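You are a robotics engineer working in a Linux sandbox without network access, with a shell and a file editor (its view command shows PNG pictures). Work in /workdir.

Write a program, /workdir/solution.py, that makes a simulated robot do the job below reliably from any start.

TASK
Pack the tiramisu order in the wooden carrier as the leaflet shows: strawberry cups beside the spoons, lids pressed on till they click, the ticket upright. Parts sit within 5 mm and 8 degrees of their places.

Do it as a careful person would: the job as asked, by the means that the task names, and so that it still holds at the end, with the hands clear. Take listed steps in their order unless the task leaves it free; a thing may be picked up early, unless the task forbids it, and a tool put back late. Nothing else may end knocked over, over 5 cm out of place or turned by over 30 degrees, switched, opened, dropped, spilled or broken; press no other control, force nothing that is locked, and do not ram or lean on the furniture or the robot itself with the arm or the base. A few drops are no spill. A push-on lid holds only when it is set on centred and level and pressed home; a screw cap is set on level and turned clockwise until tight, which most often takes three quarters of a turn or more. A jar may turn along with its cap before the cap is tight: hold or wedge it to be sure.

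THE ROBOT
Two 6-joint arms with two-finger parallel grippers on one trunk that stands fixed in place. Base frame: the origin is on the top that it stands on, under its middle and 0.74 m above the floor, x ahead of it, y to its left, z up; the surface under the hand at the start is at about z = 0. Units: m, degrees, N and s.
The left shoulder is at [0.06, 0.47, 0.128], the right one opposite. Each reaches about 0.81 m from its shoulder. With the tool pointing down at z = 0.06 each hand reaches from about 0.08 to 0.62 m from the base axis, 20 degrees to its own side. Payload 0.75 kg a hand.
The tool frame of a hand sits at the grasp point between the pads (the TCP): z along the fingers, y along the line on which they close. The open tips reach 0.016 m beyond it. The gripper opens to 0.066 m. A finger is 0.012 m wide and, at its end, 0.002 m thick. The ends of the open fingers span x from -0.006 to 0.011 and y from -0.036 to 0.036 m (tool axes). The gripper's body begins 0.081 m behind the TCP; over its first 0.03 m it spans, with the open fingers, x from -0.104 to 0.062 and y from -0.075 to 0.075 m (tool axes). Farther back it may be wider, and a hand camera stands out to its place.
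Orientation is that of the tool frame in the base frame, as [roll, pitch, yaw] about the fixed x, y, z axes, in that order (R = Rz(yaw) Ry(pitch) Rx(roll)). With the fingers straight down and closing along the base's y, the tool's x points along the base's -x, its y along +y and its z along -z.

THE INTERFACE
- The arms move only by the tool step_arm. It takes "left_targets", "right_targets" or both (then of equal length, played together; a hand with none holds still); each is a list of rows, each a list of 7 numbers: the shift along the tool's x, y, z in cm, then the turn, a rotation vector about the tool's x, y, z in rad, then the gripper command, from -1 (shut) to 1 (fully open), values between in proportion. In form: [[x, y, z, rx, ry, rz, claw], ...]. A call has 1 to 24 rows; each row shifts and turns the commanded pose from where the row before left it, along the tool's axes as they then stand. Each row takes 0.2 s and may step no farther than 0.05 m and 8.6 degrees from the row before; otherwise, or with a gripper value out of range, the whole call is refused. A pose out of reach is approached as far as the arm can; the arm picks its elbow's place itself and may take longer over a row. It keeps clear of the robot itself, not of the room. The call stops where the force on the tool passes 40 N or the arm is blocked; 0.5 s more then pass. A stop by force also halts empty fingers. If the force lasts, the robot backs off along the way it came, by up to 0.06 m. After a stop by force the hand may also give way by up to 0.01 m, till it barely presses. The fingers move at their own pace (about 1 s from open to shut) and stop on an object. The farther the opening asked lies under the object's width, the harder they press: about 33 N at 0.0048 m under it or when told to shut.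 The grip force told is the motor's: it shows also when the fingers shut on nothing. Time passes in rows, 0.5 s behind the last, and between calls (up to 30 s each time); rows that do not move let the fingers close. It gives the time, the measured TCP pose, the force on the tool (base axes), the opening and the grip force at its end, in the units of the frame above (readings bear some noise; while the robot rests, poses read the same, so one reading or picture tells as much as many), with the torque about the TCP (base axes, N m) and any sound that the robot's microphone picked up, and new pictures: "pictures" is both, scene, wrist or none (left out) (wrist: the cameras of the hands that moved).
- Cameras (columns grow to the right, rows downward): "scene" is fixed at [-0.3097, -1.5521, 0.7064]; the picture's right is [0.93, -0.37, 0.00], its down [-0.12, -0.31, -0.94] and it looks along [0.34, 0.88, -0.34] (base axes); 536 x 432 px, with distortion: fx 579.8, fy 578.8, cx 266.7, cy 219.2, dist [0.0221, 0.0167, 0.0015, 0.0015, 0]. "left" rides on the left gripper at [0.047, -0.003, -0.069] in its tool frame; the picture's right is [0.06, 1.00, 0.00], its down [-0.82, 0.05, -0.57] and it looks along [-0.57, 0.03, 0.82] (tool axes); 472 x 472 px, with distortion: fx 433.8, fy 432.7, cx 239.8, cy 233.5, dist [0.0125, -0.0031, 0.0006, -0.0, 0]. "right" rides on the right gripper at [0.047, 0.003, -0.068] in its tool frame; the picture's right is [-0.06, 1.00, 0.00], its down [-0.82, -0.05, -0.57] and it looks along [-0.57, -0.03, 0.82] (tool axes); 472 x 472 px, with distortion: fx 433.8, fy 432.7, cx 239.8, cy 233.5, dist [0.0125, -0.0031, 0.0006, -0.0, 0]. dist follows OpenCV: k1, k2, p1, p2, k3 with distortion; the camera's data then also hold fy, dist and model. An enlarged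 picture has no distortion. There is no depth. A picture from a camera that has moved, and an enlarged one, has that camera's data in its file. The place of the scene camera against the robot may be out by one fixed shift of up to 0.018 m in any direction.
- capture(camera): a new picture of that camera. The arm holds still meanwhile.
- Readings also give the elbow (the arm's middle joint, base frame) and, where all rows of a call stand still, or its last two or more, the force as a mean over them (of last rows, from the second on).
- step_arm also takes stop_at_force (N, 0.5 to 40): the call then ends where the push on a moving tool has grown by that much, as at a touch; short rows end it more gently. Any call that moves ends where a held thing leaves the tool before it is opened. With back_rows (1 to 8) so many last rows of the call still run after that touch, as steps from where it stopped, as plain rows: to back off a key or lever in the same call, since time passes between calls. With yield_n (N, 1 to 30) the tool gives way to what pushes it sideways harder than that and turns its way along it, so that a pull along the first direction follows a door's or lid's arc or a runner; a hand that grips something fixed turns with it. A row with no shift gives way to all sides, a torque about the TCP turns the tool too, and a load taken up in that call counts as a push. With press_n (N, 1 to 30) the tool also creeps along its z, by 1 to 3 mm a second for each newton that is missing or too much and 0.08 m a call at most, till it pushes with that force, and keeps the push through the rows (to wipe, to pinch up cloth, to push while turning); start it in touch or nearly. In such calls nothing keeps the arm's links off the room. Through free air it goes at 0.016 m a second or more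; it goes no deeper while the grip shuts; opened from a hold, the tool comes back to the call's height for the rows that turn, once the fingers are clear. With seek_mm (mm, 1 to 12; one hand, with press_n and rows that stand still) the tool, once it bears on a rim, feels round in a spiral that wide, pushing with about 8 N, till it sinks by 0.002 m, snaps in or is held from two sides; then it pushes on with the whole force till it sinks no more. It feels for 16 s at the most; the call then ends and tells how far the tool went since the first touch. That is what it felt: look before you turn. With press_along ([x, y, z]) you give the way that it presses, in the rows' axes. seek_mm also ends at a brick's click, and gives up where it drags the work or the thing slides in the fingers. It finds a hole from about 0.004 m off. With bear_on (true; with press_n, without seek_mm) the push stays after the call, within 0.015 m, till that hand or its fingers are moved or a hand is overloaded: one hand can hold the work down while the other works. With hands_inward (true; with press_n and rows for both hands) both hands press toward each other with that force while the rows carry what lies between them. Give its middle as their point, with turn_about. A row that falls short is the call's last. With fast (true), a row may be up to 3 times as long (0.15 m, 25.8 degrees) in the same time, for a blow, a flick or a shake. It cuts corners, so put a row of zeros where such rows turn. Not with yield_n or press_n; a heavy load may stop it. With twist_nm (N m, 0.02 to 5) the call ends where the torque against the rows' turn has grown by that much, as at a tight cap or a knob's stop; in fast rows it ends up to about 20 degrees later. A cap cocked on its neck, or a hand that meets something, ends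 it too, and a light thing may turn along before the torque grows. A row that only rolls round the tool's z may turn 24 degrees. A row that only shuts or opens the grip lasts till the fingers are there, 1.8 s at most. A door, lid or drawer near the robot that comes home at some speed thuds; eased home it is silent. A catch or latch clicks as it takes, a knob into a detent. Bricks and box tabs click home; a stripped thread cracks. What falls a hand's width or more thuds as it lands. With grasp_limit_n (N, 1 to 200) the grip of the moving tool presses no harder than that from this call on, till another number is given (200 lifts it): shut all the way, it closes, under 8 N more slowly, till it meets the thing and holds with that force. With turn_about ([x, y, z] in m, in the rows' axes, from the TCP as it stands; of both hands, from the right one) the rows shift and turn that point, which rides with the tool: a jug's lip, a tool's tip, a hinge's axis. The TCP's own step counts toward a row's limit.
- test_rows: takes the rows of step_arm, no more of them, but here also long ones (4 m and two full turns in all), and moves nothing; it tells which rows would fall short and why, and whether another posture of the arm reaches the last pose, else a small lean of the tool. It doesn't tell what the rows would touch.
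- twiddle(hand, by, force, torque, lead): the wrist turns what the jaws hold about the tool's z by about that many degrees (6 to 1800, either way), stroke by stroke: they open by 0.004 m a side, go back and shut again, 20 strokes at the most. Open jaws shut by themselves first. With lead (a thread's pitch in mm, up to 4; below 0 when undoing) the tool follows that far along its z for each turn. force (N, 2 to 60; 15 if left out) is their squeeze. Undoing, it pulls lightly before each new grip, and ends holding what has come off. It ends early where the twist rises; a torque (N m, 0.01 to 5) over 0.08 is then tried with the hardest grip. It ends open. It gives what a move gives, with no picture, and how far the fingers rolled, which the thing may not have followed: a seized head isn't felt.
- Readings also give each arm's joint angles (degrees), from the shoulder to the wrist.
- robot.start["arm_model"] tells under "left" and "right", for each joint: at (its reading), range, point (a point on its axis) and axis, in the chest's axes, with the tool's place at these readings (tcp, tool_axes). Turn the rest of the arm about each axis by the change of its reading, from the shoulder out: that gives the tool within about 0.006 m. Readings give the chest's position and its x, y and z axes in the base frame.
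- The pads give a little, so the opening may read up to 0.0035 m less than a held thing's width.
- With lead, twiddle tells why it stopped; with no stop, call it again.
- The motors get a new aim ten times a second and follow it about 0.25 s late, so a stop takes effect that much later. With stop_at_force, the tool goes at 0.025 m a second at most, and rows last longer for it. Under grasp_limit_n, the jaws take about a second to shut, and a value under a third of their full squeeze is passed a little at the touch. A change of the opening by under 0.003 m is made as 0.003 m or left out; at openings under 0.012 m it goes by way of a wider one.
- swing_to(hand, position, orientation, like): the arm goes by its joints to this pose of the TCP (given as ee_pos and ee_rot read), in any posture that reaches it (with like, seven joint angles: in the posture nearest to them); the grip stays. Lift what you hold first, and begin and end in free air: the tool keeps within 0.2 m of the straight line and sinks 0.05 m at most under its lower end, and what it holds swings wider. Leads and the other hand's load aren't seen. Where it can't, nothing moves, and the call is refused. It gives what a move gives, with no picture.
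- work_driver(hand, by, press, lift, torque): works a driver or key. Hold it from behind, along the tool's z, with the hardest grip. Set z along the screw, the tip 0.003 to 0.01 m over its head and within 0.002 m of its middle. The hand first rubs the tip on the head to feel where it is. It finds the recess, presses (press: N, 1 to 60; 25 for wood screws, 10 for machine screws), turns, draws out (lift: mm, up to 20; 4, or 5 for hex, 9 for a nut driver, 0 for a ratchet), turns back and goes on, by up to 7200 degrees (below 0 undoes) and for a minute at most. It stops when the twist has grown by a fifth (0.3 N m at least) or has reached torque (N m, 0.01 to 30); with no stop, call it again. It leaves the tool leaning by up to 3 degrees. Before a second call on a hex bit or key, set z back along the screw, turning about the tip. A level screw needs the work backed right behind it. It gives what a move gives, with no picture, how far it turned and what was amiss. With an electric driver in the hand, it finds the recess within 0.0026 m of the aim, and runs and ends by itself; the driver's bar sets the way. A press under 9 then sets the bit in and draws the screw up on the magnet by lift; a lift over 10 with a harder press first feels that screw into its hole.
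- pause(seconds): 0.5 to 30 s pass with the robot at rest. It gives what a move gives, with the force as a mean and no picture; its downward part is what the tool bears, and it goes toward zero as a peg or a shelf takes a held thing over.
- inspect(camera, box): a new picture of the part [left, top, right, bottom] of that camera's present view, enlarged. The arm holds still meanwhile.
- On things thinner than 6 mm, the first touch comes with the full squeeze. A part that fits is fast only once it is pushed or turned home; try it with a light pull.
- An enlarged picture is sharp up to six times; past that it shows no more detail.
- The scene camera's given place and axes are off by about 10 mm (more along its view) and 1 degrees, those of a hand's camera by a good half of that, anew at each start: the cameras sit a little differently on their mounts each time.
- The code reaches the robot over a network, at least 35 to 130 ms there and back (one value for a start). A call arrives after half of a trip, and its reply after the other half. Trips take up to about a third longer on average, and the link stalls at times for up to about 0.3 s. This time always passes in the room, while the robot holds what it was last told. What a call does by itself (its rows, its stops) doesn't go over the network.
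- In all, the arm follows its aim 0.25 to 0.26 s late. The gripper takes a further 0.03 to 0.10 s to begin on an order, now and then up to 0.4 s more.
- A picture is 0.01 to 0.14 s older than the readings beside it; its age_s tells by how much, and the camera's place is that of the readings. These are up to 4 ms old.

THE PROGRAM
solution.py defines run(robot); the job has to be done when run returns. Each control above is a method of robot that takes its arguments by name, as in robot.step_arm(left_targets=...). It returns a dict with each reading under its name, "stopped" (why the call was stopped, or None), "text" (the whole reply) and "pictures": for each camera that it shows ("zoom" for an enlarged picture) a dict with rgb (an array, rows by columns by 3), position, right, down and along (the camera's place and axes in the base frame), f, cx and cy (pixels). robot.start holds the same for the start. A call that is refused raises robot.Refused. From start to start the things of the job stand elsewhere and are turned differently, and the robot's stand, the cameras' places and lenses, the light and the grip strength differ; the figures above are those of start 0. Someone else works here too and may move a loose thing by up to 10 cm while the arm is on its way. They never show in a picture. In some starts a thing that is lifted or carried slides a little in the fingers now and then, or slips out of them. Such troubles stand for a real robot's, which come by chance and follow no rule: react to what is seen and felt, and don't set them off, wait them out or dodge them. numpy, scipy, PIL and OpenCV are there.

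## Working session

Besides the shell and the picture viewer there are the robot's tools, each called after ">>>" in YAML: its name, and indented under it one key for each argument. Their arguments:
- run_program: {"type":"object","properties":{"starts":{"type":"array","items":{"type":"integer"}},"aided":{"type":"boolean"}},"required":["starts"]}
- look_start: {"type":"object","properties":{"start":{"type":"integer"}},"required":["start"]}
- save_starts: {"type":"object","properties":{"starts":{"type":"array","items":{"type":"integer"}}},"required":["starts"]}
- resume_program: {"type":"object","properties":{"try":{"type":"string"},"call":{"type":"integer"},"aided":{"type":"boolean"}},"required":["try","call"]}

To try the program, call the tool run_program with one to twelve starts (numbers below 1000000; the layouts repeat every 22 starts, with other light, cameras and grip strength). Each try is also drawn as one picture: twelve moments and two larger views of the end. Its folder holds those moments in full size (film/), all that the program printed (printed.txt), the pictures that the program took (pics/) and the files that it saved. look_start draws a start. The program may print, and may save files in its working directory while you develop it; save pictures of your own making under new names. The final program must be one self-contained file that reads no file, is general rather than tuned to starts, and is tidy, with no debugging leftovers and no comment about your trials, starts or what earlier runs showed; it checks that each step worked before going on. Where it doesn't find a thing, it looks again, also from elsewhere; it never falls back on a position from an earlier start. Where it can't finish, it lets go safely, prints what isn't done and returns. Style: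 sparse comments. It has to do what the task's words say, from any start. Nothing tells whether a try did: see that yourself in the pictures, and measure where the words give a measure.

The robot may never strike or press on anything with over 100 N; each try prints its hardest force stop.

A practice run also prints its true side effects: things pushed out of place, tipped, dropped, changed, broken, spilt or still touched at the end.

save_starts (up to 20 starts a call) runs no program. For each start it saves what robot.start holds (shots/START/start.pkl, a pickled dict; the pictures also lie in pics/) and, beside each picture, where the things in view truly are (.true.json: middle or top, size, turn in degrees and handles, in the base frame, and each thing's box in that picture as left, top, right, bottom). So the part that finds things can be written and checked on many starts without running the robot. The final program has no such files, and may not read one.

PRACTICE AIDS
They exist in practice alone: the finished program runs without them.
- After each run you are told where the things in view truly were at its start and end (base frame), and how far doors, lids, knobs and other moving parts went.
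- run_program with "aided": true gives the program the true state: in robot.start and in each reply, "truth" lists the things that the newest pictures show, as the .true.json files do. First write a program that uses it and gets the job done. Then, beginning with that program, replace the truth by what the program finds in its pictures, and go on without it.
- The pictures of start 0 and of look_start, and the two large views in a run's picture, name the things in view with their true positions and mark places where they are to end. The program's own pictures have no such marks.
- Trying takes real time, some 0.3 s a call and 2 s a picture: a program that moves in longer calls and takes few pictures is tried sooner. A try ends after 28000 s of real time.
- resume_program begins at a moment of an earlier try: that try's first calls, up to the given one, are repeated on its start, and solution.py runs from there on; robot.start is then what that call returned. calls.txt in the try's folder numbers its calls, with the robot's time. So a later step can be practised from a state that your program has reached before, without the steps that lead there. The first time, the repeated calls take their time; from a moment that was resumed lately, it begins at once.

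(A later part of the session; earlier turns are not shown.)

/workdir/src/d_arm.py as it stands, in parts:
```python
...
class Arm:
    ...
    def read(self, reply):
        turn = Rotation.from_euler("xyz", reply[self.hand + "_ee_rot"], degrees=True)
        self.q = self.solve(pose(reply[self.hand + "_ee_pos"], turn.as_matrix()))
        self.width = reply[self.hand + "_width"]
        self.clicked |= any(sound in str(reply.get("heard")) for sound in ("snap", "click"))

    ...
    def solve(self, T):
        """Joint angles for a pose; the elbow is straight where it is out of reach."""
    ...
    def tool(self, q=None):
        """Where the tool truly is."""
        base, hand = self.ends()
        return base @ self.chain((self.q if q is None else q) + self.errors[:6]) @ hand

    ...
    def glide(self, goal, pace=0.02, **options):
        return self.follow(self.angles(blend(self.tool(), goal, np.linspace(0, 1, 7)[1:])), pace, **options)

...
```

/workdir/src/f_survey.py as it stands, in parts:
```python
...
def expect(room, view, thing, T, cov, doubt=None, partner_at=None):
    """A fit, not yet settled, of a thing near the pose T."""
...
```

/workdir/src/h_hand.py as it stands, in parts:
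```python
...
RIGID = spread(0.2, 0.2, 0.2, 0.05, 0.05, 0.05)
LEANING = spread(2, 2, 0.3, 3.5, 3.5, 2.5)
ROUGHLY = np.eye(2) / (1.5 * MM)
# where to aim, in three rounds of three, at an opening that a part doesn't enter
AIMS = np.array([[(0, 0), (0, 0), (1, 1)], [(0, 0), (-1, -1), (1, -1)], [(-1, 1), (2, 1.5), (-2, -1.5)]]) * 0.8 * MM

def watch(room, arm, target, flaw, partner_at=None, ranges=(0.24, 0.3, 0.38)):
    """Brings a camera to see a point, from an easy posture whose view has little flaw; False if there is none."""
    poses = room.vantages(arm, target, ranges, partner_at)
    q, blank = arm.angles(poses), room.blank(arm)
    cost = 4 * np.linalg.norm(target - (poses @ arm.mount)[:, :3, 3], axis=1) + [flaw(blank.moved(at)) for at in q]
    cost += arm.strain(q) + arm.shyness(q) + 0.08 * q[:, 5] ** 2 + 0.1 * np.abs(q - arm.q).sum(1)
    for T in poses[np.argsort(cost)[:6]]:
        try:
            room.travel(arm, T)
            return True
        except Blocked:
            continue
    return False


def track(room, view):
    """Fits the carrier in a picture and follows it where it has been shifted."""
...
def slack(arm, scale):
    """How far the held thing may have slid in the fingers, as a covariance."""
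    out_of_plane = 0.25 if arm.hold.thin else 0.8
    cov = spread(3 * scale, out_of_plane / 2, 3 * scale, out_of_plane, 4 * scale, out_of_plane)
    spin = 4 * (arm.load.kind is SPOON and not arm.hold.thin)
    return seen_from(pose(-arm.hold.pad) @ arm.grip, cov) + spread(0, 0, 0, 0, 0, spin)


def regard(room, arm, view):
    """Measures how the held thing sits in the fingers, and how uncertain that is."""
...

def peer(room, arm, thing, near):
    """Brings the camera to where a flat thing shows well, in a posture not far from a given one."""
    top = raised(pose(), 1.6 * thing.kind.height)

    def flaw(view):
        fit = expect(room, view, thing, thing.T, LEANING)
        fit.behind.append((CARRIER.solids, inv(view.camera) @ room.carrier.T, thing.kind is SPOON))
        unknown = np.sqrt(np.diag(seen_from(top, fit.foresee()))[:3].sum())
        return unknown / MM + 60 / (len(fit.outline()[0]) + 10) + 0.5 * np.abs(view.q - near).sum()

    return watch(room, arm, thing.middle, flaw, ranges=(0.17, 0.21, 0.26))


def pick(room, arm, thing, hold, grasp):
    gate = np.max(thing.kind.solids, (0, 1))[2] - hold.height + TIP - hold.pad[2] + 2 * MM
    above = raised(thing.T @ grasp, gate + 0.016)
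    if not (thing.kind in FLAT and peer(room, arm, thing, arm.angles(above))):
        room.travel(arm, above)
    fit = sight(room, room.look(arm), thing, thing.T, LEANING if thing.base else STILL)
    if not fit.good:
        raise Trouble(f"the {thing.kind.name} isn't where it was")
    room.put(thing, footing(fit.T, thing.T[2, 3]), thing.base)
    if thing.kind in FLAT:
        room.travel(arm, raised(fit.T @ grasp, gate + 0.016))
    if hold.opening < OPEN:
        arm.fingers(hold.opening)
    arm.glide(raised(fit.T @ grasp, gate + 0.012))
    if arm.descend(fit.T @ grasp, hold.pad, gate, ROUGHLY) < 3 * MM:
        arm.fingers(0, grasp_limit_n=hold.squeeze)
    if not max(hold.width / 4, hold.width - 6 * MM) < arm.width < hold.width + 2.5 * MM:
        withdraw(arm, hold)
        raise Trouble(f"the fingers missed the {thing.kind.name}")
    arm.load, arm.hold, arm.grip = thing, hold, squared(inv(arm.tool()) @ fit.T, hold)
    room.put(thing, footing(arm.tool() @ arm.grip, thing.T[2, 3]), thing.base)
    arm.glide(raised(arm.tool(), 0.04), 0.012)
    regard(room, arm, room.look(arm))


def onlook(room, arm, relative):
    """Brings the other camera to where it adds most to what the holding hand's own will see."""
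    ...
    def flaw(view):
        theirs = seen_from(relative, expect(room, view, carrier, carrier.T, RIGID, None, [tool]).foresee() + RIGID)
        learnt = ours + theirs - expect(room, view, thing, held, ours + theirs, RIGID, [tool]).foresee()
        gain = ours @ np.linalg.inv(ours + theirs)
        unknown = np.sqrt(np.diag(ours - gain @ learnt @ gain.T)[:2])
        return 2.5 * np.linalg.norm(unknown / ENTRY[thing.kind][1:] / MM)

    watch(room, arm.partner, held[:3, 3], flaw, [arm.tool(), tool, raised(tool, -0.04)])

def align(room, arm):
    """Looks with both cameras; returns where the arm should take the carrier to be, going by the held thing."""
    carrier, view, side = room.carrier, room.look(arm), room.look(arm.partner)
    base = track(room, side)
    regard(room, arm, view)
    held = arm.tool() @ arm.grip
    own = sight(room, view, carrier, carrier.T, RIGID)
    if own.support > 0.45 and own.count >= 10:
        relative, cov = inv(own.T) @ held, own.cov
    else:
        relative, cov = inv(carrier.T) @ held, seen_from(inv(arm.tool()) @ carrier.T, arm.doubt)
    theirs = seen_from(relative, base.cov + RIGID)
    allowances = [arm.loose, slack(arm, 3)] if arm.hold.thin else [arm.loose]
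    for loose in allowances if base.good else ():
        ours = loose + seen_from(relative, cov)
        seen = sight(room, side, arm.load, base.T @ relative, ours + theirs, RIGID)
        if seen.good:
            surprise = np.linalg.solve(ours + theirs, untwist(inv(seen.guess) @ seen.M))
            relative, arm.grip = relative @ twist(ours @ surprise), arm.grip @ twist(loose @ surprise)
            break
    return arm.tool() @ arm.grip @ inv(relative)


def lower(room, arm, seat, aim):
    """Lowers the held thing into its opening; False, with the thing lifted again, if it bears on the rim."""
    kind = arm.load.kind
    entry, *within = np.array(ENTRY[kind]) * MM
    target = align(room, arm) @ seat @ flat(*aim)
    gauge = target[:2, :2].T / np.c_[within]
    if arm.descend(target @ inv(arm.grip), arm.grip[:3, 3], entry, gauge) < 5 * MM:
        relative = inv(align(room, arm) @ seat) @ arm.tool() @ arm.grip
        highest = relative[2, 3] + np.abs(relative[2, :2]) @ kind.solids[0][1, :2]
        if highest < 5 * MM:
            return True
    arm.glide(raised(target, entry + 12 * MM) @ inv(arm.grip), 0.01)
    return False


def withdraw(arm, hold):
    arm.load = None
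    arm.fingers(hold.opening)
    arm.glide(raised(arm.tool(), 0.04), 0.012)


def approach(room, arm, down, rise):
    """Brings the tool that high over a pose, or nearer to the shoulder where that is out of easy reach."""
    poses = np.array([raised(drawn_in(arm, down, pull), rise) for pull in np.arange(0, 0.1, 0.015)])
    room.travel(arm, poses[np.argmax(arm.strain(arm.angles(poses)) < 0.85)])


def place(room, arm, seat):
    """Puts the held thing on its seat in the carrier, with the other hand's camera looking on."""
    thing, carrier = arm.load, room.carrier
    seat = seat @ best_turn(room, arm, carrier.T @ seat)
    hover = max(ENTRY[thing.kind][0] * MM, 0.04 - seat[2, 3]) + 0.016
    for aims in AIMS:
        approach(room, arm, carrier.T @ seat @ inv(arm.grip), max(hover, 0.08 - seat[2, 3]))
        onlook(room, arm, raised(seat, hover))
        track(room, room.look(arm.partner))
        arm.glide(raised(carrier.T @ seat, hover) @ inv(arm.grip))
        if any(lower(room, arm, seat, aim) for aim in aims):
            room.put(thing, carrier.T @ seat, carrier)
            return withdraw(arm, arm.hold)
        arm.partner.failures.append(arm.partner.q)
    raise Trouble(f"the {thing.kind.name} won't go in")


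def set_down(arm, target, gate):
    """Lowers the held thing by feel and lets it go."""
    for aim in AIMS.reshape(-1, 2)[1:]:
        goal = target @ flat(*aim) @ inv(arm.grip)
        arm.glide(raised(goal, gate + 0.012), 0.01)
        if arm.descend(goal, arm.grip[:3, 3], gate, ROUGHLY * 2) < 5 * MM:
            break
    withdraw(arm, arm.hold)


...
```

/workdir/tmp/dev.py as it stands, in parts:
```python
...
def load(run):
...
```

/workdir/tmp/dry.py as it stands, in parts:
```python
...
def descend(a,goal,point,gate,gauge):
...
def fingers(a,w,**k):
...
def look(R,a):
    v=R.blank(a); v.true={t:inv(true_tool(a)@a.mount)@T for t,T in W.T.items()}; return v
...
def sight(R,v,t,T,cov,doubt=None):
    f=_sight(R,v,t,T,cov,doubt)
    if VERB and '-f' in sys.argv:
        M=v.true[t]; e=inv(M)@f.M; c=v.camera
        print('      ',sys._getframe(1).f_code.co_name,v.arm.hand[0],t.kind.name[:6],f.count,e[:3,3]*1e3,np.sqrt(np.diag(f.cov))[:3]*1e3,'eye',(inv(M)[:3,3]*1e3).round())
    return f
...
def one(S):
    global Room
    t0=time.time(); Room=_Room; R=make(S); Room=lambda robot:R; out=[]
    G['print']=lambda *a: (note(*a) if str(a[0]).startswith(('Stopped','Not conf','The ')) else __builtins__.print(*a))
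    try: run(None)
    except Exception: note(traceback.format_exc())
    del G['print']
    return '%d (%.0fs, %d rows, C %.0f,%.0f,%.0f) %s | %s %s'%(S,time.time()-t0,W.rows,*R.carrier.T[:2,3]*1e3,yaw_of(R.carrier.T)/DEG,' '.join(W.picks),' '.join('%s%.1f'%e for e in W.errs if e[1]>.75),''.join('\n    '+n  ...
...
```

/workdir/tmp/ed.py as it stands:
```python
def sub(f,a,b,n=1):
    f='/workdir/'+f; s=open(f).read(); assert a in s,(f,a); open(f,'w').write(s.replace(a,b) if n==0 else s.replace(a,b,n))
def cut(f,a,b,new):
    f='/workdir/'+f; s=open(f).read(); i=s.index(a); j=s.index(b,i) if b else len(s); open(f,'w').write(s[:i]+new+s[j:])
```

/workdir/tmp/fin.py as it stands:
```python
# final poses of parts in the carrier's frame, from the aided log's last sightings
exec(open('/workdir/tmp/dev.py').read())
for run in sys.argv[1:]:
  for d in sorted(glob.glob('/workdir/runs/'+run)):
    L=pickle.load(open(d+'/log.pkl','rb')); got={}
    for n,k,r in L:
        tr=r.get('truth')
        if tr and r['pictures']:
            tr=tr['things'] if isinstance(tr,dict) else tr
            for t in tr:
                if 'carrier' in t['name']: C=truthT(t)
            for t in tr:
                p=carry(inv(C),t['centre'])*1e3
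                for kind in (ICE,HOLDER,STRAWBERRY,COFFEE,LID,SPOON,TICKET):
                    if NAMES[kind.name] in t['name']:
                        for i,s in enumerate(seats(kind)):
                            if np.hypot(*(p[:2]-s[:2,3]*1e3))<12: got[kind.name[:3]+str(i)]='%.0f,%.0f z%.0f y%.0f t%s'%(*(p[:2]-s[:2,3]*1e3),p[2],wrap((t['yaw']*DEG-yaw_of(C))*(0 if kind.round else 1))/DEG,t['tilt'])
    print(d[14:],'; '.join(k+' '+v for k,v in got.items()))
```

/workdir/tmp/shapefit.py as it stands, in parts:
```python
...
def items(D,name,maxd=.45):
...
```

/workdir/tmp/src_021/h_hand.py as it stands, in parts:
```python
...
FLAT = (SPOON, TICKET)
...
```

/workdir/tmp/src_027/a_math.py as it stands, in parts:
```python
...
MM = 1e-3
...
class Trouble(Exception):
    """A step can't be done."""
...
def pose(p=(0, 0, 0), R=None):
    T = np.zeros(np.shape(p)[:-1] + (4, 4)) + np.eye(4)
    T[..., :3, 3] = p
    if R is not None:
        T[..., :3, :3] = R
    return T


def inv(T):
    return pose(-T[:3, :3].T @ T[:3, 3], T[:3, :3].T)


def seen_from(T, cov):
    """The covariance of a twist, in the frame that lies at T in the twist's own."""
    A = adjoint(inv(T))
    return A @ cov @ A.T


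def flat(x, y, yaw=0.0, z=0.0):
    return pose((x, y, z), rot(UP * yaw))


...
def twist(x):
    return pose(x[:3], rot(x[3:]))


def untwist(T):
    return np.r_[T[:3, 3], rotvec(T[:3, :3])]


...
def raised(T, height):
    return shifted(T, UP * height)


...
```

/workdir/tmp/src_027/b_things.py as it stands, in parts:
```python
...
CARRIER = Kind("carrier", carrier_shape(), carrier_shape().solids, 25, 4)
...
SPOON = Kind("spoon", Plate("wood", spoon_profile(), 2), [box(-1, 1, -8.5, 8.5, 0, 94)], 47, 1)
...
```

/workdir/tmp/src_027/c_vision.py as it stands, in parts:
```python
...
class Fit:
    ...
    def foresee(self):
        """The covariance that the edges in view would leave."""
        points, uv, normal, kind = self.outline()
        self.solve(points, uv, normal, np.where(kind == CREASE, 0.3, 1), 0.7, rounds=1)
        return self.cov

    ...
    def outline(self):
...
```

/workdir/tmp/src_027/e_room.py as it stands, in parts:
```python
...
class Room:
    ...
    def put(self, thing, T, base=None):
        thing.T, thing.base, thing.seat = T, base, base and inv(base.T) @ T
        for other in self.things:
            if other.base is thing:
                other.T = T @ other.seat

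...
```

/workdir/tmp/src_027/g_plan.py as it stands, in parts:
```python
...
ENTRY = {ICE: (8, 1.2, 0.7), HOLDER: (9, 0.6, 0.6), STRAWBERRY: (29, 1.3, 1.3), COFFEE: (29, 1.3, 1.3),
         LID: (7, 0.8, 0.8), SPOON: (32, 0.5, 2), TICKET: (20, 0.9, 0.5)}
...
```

```bash
cd /workdir && python3 tmp/fin.py '023*' '024*' '027*' | sed -e 's/ice0.*lid3[^;]*;//' | cut -c1-200; python3 - <<'E'
exec(open('/workdir/tmp/dev.py').read())
L=pickle.load(open('runs/027_start40/log.pkl','rb'))
tr=L[-1][2].get('truth') or [r for n,k,r in L if r.get('truth')][-1]['truth']
print(tr if not isinstance(tr,dict) else {k:(v if k!='things' else v[-3:]) for k,v in tr.items()})
E
ls runs/027_start40 shots/0/pics; cat shots/0/pics/*scene*.true.json | head -c 2500
```

```text
023_start10 ice0 1,-0 z17 y0 t0; pot0 -1,1 z60 y-179 t0; str0 -2,1 z35 y0 t0; str1 -1,-0 z35 y0 t0; cof0 -3,1 z35 y0 t0; cof1 -1,0 z35 y0 t0; lid0 -2,1 z66 y0 t0; lid1 -1,-0 z66 y0 t0; lid2 -3,1 z66 y
023_start13  spo0 2,-1 z55 y0 t3; spo1 -0,2 z55 y0 t5; spo2 1,1 z55 y0 t4; spo3 1,-2 z55 y0 t4; tic0 1,0 z63 y0 t0
023_start16  spo0 -0,2 z55 y0 t4; spo1 0,1 z55 y0 t1; spo2 -0,-2 z55 y0 t1; spo3 -0,3 z55 y0 t6; tic0 -1,-0 z63 y0 t0
023_start17  spo3 1,-2 z55 y3 t5; spo0 -1,2 z55 y-180 t1; spo1 -1,-2 z55 y-180 t5; spo2 -0,2 z55 y0 t1; tic0 0,2 z63 y0 t1
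023_start18  spo0 2,-1 z55 y0 t2; spo1 1,-1 z55 y0 t2; spo2 1,2 z55 y0 t1; spo3 -0,-2 z55 y1 t4; tic0 1,-1 z63 y0 t0
023_start24  spo0 1,-3 z55 y0 t5; spo1 -0,2 z55 y0 t6; spo2 -0,-2 z55 y0 t0; spo3 -0,-2 z55 y0 t0; tic0 -1,1 z63 y0 t0
024_start10  spo0 1,-1 z55 y0 t1; spo1 1,2 z55 y-3 t4; spo2 0,2 z55 y0 t2; spo3 -1,2 z55 y-1 t3; tic0 0,-3 z62 y0 t5
024_start11  spo0 1,-1 z55 y1 t1; spo1 0,-1 z55 y1 t0; spo2 -0,-4 z55 y0 t6; spo3 1,2 z55 y0 t6; tic0 7,-2 z88 y0 t2
024_start12  spo0 0,2 z55 y0 t4; spo1 0,-1 z55 y1 t1; spo2 0,3 z55 y0 t6; spo3 0,-2 z55 y1 t2; tic0 2,1 z63 y0 t0
024_start14  spo0 -0,-2 z55 y1 t2; spo1 0,2 z55 y0 t3; spo2 -0,2 z55 y0 t1; spo3 -0,-2 z55 y0 t5; tic0 -1,1 z63 y0 t1
024_start15  spo0 1,-3 z55 y179 t4; spo1 -0,2 z55 y179 t3; spo2 1,2 z55 y-180 t6; spo3 -1,-2 z55 y-180 t1; tic0 2,0 z63 y-1 t0
024_start19  spo0 1,2 z55 y0 t6; spo1 0,1 z55 y0 t1; spo2 2,1 z55 y-180 t2; spo3 1,2 z55 y0 t4; tic0 0,-1 z63 y0 t0
024_start20  spo0 -1,3 z55 y1 t6; spo1 0,3 z55 y0 t6; spo2 -1,3 z55 y0 t5; spo3 0,2 z55 y-1 t1; tic0 -1,-1 z63 y0 t2
024_start9  spo0 -1,2 z55 y-1 t3; spo1 0,3 z55 y0 t2; spo2 -0,2 z55 y0 t2; spo3 0,2 z55 y0 t3; tic0 -0,-1 z63 y0 t2
027_start21  spo0 -1,1 z55 y0 t1; spo1 -1,1 z55 y0 t0; spo2 -1,2 z55 y0 t2; spo3 0,3 z55 y0 t5; tic0 0,2 z63 y0 t1
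027_start22  spo0 -1,2 z55 y1 t0; spo1 1,-2 z55 y1 t3; spo2 -0,-1 z55 y1 t2; spo3 1,-2 z55 y0 t4; tic0 -2,1 z63 y0 t0
027_start25  spo0 -0,3 z55 y0 t5; spo1 1,2 z55 y-2 t2; spo2 -0,2 z55 y-1 t4; spo3 -0,2 z55 y0 t1; tic0 2,1 z63 y-1 t0
027_start33  spo0 1,2 z55 y0 t3; spo1 0,-1 z55 y0 t1; spo2 0,2 z55 y0 t6; spo3 1,-2 z55 y0 t2; tic0 1,-2 z63 y0 t2
027_start34  spo0 -1,2 z55 y0 t3; spo1 -0,2 z55 y0 t2; spo2 -0,-1 z55 y0 t2; spo3 -0,2 z55 y0 t4; tic0 1,1 z63 y0 t0
027_start39  spo3 -0,2 z55 y-4 t1; spo0 0,2 z55 y-180 t1; spo1 0,2 z55 y-180 t3; spo2 -0,2 z55 y-3 t0; tic0 1,-2 z62 y0 t5
027_start40  spo0 -1,4 z55 y1 t6; spo1 -1,3 z55 y0 t4; spo2 2,1 z55 y0 t2; spo3 1,2 z55 y1 t0; tic0 1,-2 z63 y0 t2
027_start41 ice0 -1,0 z94 y-180 t1
[{'name': 'wooden dessert carrier', 'centre': [0.313, -0.027, 0.02], 'size': [0.22, 0.204, 0.04], 'yaw': -88.0, 'tilt': 0, 'foot_top_z': [0.0, 0.04]}, {'name': 'ice pack', 'centre': [0.306, -0.018, 0.017], 'size': [0.15, 0.036, 0.024], 'yaw': 92.0, 'tilt': 0, 'foot_top_z': [0.005, 0.029]}, {'name': 'card pot holder', 'centre': [0.305, -0.017, 0.06], 'size': [0.185, 0.175, 0.058], 'yaw': -88.0, 'tilt': 0, 'foot_top_z': [0.031, 0.089]}, {'name': 'coffee tiramisu cup', 'centre': [0.352, 0.027, 0.035], 'size': [0.051, 0.051, 0.06], 'yaw': 168.0, 'tilt': 0, 'foot_top_z': [0.005, 0.065]}, {'name': 'coffee tiramisu cup', 'centre': [0.254, 0.022, 0.035], 'size': [0.051, 0.051, 0.06], 'yaw': 153.0, 'tilt': 0, 'foot_top_z': [0.005, 0.065]}, {'name': 'strawberry tiramisu cup', 'centre': [0.354, -0.057, 0.035], 'size': [0.051, 0.051, 0.06], 'yaw': 4.0, 'tilt': 0, 'foot_top_z': [0.005, 0.065]}, {'name': 'wooden dessert spoon', 'centre': [0.252, -0.13, 0.055], 'size': [0.002, 0.017, 0.094], 'yaw': -87.0, 'tilt': 0, 'foot_top_z': [0.008, 0.102]}, {'name': 'wooden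 dessert spoon', 'centre': [0.373, -0.124, 0.055], 'size': [0.002, 0.017, 0.094], 'yaw': -87.0, 'tilt': 6, 'foot_top_z': [0.007, 0.102]}, {'name': 'wooden dessert spoon', 'centre': [0.291, -0.13, 0.055], 'size': [0.002, 0.017, 0.094], 'yaw': -88.0, 'tilt': 2, 'foot_top_z': [0.008, 0.102]}, {'name': 'wooden dessert spoon', 'centre': [0.332, -0.126, 0.055], 'size': [0.002, 0.017, 0.094], 'yaw': -88.0, 'tilt': 4, 'foot_top_z': [0.007, 0.102]}, {'name': 'order ticket', 'centre': [0.406, -0.015, 0.063], 'size': [0.06, 0.002, 0.085], 'yaw': -88.0, 'tilt': 2, 'foot_top_z': [0.02, 0.105]}, {'name': 'domed lid', 'centre': [0.254, 0.022, 0.066], 'size': [0.056, 0.056, 0.016], 'yaw': -109.0, 'tilt': 0, 'foot_top_z': [0.058, 0.075]}, {'name': 'domed lid', 'centre': [0.352, 0.027, 0.066], 'size': [0.056, 0.056, 0.016], 'yaw': 91.0, 'tilt': 0, 'foot_top_z': [0.058, 0.075]}, {'name': 'domed lid', 'centre': [0.258, -0.061, 0.066], 'size': [0.056, 0.056, 0.016], 'yaw': -71.0, 'tilt': 0, 'foot_top_z': [0.058, 0.075]}, {'name': 'domed lid', 'centre': [0.354, -0.057, 0.066], 'size': [0.056, 0.056, 0.016], 'yaw': 77.0, 'tilt': 0, 'foot_top_z': [0.058, 0.075]}]
runs/027_start40:
calls.txt
film
film.png
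fits.pkl
log.pkl
out.txt
pics
printed.txt
solution.py
states.pkl

shots/0/pics:
000_left.json
000_left.png
000_left.true.json
000_right.json
000_right.png
000_right.true.json
000_scene.json
000_scene.png
000_scene.true.json
{"time_s": 0.0, "things": [{"name": "wooden dessert carrier", "centre": [0.331, 0.049, 0.02], "size": [0.22, 0.204, 0.04], "yaw": -90.0, "tilt": 0, "foot_top_z": [0.0, 0.04], "box": [220, 222, 298, 264]}, {"name": "ice pack", "centre": [0.249, 0.537, 0.012], "size": [0.15, 0.036, 0.024], "yaw": -105.0, "tilt": 0, "foot_top_z": [0.0, 0.024], "box": [191, 196, 201, 213]}, {"name": "card pot holder", "centre": [0.279, 0.31, 0.029], "size": [0.185, 0.175, 0.058], "yaw": 170.0, "tilt": 0, "foot_top_z": [0.0, 0.058], "box": [192, 209, 248, 235]}, {"name": "coffee tiramisu cup", "centre": [0.163, -0.015, 0.03], "size": [0.051, 0.051, 0.06], "yaw": 14.0, "tilt": 0, "foot_top_z": [0.0, 0.06], "box": [208, 242, 224, 266]}, {"name": "strawberry tiramisu cup", "centre": [0.238, -0.121, 0.03], "size": [0.051, 0.051, 0.06], "yaw": 66.0, "tilt": 0, "foot_top_z": [0.0, 0.06], "box": [244, 251, 261, 276]}, {"name": "coffee tiramisu cup", "centre": [0.345, -0.115, 0.03], "size": [0.051, 0.051, 0.06], "yaw": -39.0, "tilt": 0, "foot_top_z": [0.0, 0.06], "box": [277, 245, 295, 270]}, {"name": "strawberry tiramisu cup", "centre": [0.335, -0.212, 0.03], "size": [0.051, 0.051, 0.06], "yaw": -148.0, "tilt": 0, "foot_top_z": [0.0, 0.06], "box": [288, 259, 306, 284]}, {"name": "wooden dessert spoon", "centre": [0.502, 0.465, 0.053], "size": [0.002, 0.017, 0.094], "yaw": -90.0, "tilt": 3, "foot_top_z": [0.006, 0.1], "box": [260, 181, 265, 198]}, {"name": "wooden dessert spoon", "centre": [0.502, 0.425, 0.053], "size": [0.002, 0.017, 0.094], "yaw": -90.0, "tilt": 3, "foot_top_z":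 [0.006, 0.1], "box": [264, 183, 269, 201]}, {"name": "wooden dessert spoon", "centre": [0.497, 0.385, 0.053], "size": [0.002, 0.017, 0.094], "yaw": -90.0, "tilt": 3, "foot_top_z": [0.006, 0.1], "box": [267, 186, 272, 205]}, {"name": "wooden dessert spoon", "centre": [0.502, 0.345, 0.053], "size": [0.002, 0.017, 0.094], "yaw": -90.0, "tilt": 3, "foot_top_z": [0.006, 0.1], "box": [272, 189, 277, 207]}, {"name": "order ticket", "centre": [0.501, 0.265, 0.049], "size": [0.06, 0.002, 0.085], "yaw": -90.0, "tilt": 2, "foot_top_z": [0.006, 0.091], "box": [280, 195, 287, 216]}, {"name": "domed lid", "centre": [0.193, -0.303, 0.008], "size": [0.056, 0.056, 0.016], "yaw": 133.0, "tilt": 0, "foot_top_z": [0.0, 0.017], "box": [253, 294, 272, 309]}, {"name": "domed lid", "centre": [0.433, -0.426, 0.008], "size": [0.056, 0.056, 0.016], "yaw": -30.0, "tilt": 0, "foot_top_z": [0.0, 0.017], "box": [356, 299, 378, 314]}, {"nam
```

```bash
cd /workdir && python3 - <<'E'
import sys; sys.path.insert(0,'tmp')
from ed import *
f='src/h_hand.py'
cut(f,'def peer(','def pick(','''def faintness(room, fit, kind):
    """A cost for a view that shows little of a flat thing's outline, or shows a spoon against the wood."""
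    shown = len(fit.outline()[0])
    fit.behind.append((CARRIER.solids, inv(fit.view.camera) @ room.carrier.T, kind is SPOON))
    return 120 / (shown + len(fit.outline()[0]) + 20)


def peer(room, arm, thing, near):
    """Brings the camera to where a flat thing shows well, in a posture not far from a given one."""
    top = raised(pose(), 1.6 * thing.kind.height)

    def flaw(view):
        fit = expect(room, view, thing, thing.T, LEANING)
        faint = faintness(room, fit, thing.kind)
        unknown = np.sqrt(np.diag(seen_from(top, fit.foresee()))[:3].sum())
        return unknown / MM + faint + 0.5 * np.abs(view.q - near).sum()

    return watch(room, arm, thing.middle, flaw, ranges=(0.17, 0.21, 0.26))


''')
sub(f,'''        learnt = ours + theirs - expect(room, view, thing, held, ours + theirs, RIGID, [tool]).foresee()
        gain = ours @ np.linalg.inv(ours + theirs)
        unknown = np.sqrt(np.diag(ours - gain @ learnt @ gain.T)[:2])
        return 2.5 * np.linalg.norm(unknown / ENTRY[thing.kind][1:] / MM)
''','''        fit = expect(room, view, thing, held, ours + theirs, RIGID, [tool])
        gain = ours @ np.linalg.inv(ours + theirs)
        unknown = np.sqrt(np.diag(ours - gain @ (ours + theirs - fit.foresee()) @ gain.T)[:2])
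        faint = faintness(room, fit, thing.kind) if thing.kind in FLAT else 0
        return 2.5 * np.linalg.norm(unknown / ENTRY[thing.kind][1:] / MM) + 1.5 * faint
''')
cut(f,'def align(','def withdraw(','''def align(room, arm):
    """Looks with both cameras. Returns where the arm should take the carrier to be, going by the held thing,
    and whether a camera has seen how that sits in the fingers."""
    carrier, view, side = room.carrier, room.look(arm), room.look(arm.partner)
    base = track(room, side)
    regard(room, arm, view)
    held = arm.tool() @ arm.grip
    own = sight(room, view, carrier, carrier.T, RIGID)
    if own.support > 0.45 and own.count >= 10:
        relative, cov = inv(own.T) @ held, own.cov
    else:
        relative, cov = inv(carrier.T) @ held, seen_from(inv(arm.tool()) @ carrier.T, arm.doubt)
    theirs = seen_from(relative, base.cov + RIGID)
    allowances = [arm.loose, slack(arm, 3)] if arm.hold.thin else [arm.loose]
    for loose in allowances if base.good else ():
        ours = loose + seen_from(relative, cov)
        seen = sight(room, side, arm.load, base.T @ relative, ours + theirs, RIGID)
        change = untwist(inv(seen.guess) @ seen.M)
        if seen.good and (seen.count >= 45 or np.linalg.norm(change[:3]) < 4 * MM):
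            surprise = np.linalg.solve(ours + theirs, change)
            arm.grip = arm.grip @ twist(loose @ surprise)
            return arm.tool() @ arm.grip @ inv(relative @ twist(ours @ surprise)), True
    return held @ inv(relative), not arm.hold.thin


def lower(room, arm, seat, target):
    """Lowers the held thing into its opening; False, with the thing lifted again, if it bears on the rim."""
    kind = arm.load.kind
    entry, *within = np.array(ENTRY[kind]) * MM
    gauge = target[:2, :2].T / np.c_[within]
    if arm.descend(target @ inv(arm.grip), arm.grip[:3, 3], entry, gauge) < 5 * MM:
        relative = inv(align(room, arm)[0] @ seat) @ arm.tool() @ arm.grip
        highest = relative[2, 3] + np.abs(relative[2, :2]) @ kind.solids[0][1, :2]
        if highest < 5 * MM:
            return True
    arm.glide(raised(target, entry + 12 * MM) @ inv(arm.grip), 0.01)
    return False


''')
cut(f,'    for aims in AIMS:\n','def set_down','''    aims = list(AIMS)
    for viewpoint in range(5):
        approach(room, arm, carrier.T @ seat @ inv(arm.grip), max(hover, 0.08 - seat[2, 3]))
        onlook(room, arm, raised(seat, hover))
        track(room, room.look(arm.partner))
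        arm.glide(raised(carrier.T @ seat, hover) @ inv(arm.grip))
        for aim in aims[:3]:
            base, seen = align(room, arm)
            if not seen and viewpoint < 2:
                break
            if lower(room, arm, seat, base @ seat @ flat(*aim)):
                room.put(thing, carrier.T @ seat, carrier)
                return withdraw(arm, arm.hold)
            del aims[0]
        if not aims:
            break
        arm.partner.failures.append(arm.partner.q)
    raise Trouble(f"the {thing.kind.name} won't go in")


''')
cut(f,'# where to aim, in','def watch','''# where to aim, one after the other, at an opening that a part doesn't enter
AIMS = np.array([(0, 0), (0, 0), (1, 1), (0, 0), (-1, -1), (1, -1), (-1, 1), (2, 1.5), (-2, -1.5)]) * 0.8 * MM


''')
sub(f,"AIMS.reshape(-1, 2)[1:]","AIMS[1:]")
E
python3 build.py tmp/logger.py; python3 tmp/undef.py; cat tmp/dry.py | head -70
```

```text
undefined set()
used once ['__getattr__']
long [1853, 1857, 1871, 1875, 1876, 1878, 1887, 1897, 1902, 1906]
# dry.py [-v] layouts... : kinematic dry run; layouts >= 22 are jittered copies
exec(open('/workdir/tmp/dev.py').read())
import traceback
VERB='-v' in sys.argv
class W: pass
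def gap2(a,b):
    pts=np.vstack([np.linspace(p,q,12) for s in a.kind.solids for p,q in itertools.combinations([np.r_[c,0.002] for c in itertools.product(*s.T[:2])],2)]) if not a.kind.round else circle(.028,.002,16)[0]
    return min(distance(s*[1,1,0]+[[0,0,-1],[0,0,1]],carry(inv(flat(*b.T[:2,3],yaw_of(b.T)))@a.T,pts),b.kind.round).min() for s in b.kind.solids)
def make(S):
    R=layout(S%22); rng=W.rng=np.random.default_rng(S); base=layout(1); off=R.rack.T[:3,3]-base.rack.T[:3,3]
    loose=[R.carrier]+R.things[3:13]; done=[R.rack,R.leaflet]+[t for t in loose if t.T is not None and S<22]
    for t,b in zip(loose,[base.carrier]+base.things[3:13]):
        if t in done: continue
        T0=t.T if t.T is not None else shifted(b.T,off)
        for i in range(2000):
            yaw=yaw_of(T0)+rng.normal()*8*DEG if t is R.carrier and rng.random()<.6 else rng.uniform(-np.pi,np.pi)
            t.T=flat(*(T0[:2,3]+rng.uniform(-1,1,2)*(.02 if t is R.carrier else .035)*(1+i/30)),yaw)
            if all(min(gap2(t,o),gap2(o,t))>.012 for o in done) and all(np.linalg.norm(t.T[:2,3]-a.shoulder[:2])>(.142 if t.kind.round else .17) for a in R.arms) and np.hypot(*t.T[:2,3])>.11: break
        done.append(t)
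    for thing,y in zip(R.all_of(TICKET)+R.all_of(SPOON),(RACK_TICKET,)+RACK_SLOTS): R.put(thing,R.rack.T@flat(0,y*MM,-np.pi/2,RACK_FLOOR),R.rack)
    W.T={t:t.T@(twist(np.r_[0,0,0,rng.choice([-1,1],2)*2*DEG*[1,t.kind is SPOON][::-1][0],0]) if t.kind in FLAT else np.eye(4)) for t in R.things}
    for t in R.things[2:]+[R.carrier]:
        if not t.base: R.put(t,t.T@flat(*rng.normal(size=2)*.7*MM,0.003*rng.normal()))
    for a in R.arms: a.true=rng.normal(size=6)*.045*DEG; a.doubt=spread(1.2,1.2,1.2,.3,.3,.3); a.held=None; a.grey=np.zeros(2)
    W.R=R; W.notes=[]; W.errs=[]; W.picks=[]; W.rows=0; W.gap=1
    return R
def note(*a):
    s=' '.join(map(str,a)); W.notes.append(s)
    if VERB: print('  *',s)
def true_tool(a,q=None): return a.tool((a.q if q is None else q)+a.true)
def move(a,q):
    a.q=q
    if a.held: W.T[a.held]=true_tool(a)@a.tgrip
def follow(a,path,pace=0.04,**k):
    path=np.array(path); R=W.R; W.rows+=len(a.paced(np.vstack([a.q,path]),pace))
    if a.strain(path).max()>1.1: note('strain %.2f'%a.strain(path).max(),a.hand,W.step,sys._getframe(2).f_code.co_name)
    g=clearance(a,a.tool(path),hand_balls(a.width),R.obstacles(a,*[W.thing]),-1).min()
    if g<-0.001: note('gap %.0f'%(g*1e3),a.hand,W.step,sys._getframe(2).f_code.co_name)
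    move(a,path[-1]+W.rng.normal(size=6)*.1*DEG); return {},True
Arm.follow=follow
TOL={ICE:(2,1.5),HOLDER:(1.6,1.6),STRAWBERRY:(3.5,3.5),COFFEE:(3.5,3.5),LID:(2,2),SPOON:(1.15,3),TICKET:(1.5,.95)}
def seat_of(t,T):
    S=[W.T[W.R.carrier]@s for s in seats(t.kind)]; return min(S,key=lambda s:apart(s,T))
def descend(a,goal,point,gate,gauge):
    up=raised(goal,gate); follow(a,a.angles(blend(a.tool(),up,[.5,1])),.005); move(a,a.angles(up))
    if a.held:
        t=a.held; T=W.T[t]; s=seat_of(t,T)
        if apart(s,T)<.02:
            e=(inv(s)@T)[:2,3]/MM; r=np.abs(e/TOL[t.kind]).max(); W.errs.append((t.kind.name[:3],r))
            if VERB: print('   entry',e)
            if r>1: return gate
    follow(a,a.angles(blend(up,goal,[.5,1])),.005); move(a,a.angles(goal)); return 0.
Arm.descend=descend
def fingers(a,w,**k):
    a.claw=2*min(w/OPEN,1)-1; a.width=w
    if w==0 and W.hold and not a.held:
        t=W.thing; a.held=t; a.width=W.hold.width; G=inv(true_tool(a))@W.T[t]; P=pose(W.hold.pad)
        G=P@twist(W.rng.normal(size=6)*[.7*MM,0,.7*MM,0,1*DEG,0])@inv(P)@G
        a.tgrip=shifted(G,[0,-carry(G,UP*W.hold.height)[1],0]); move(a,a.q)
    elif w>0 and a.held:
        t=a.held; a.held=None; s=seat_of(t,W.T[t]); T=W.T[t]
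        W.T[t]=s@flat(0,0,0 if t.kind.round else round(yaw_of(inv(s)@T)/np.pi)*np.pi) if apart(s,T)<.006 else flat(*T[:2,3],yaw_of(T),RACK_FLOOR*(t.kind in FLAT))
Arm.fingers=fingers
def press(a,p): a.clicked=True
Arm.press=press
def look(R,a):
    v=R.blank(a); v.true={t:inv(true_tool(a)@a.mount)@T for t,T in W.T.items()}; return v
Room.look=look
def settle(f,reach):
    M=min([M for t,M in f.view.true.items() if t.kind.shape is f.shape],key=lambda M:np.linalg.norm((M-f.M)[:3,3]))
```

```bash
cd /workdir && export OMP_NUM_THREADS=1; (python3 tmp/dry.py 0 17 30 31 > tmp/d1.txt 2>&1 & python3 tmp/dry.py 11 19 32 33 > tmp/d2.txt 2>&1; wait); cut -c1-250 tmp/d1.txt tmp/d2.txt
```

```text
0 (47s, 1993 rows, C 325,59,-90) l+0 l+0 r+16 r+0 l+0 r+24 r+16 r+0 r+32 r-24 l+40 l+32 l+24 l+16 l+8 | spo0.9 
17 (52s, 1911 rows, C 404,-13,-94) l+16 l+24 r+8 r+0 r+32 r+16 r+8 r+0 r+24 r-24 l+40e r+0 l+48e l+48e l+40e l-48 |  
30 (48s, 1989 rows, C 295,78,-78) l+0 l+0 r+16 r+0 l+0 r+24 r+16 r+0 r+32 r+16 l+32 l+24 l+24 l+16 l+0 |  
31 (48s, 1984 rows, C 338,79,-156) l+0 l+0 r+8 r+24 r+24 l+16 r+8 r+24 r+24 r+40 l+0 l+0 l+0 l+0 l+48 |  
11 (46s, 2008 rows, C 306,89,-88) l+0 l+0 r+24 r+8 l+16 l+32 r+24 r+8 r+40 r-24 l+24 l+16 l+8 l+0 l+0 |  
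19 (49s, 2003 rows, C 334,105,-117) l+0 l+0 r+24 r+24 l+24 l+24 r+16 r+24 r+48 r-40 l+8 l+0 l+0 l+0 l+8 |  
32 (47s, 1763 rows, C 307,-8,-85) l+0 l+0 r+0 r+0 r+16 r+0 r+0 r+0 r+16 r+0 l+40e l+32e l+32e l+32e l+16 |  
33 (46s, 2014 rows, C 322,79,-92) l+0 l+0 r+16 r+8 l+16 l+24 r+24 r+8 r+40 r-24 l+32 l+24 l+16 l+0 l+8 |  
```

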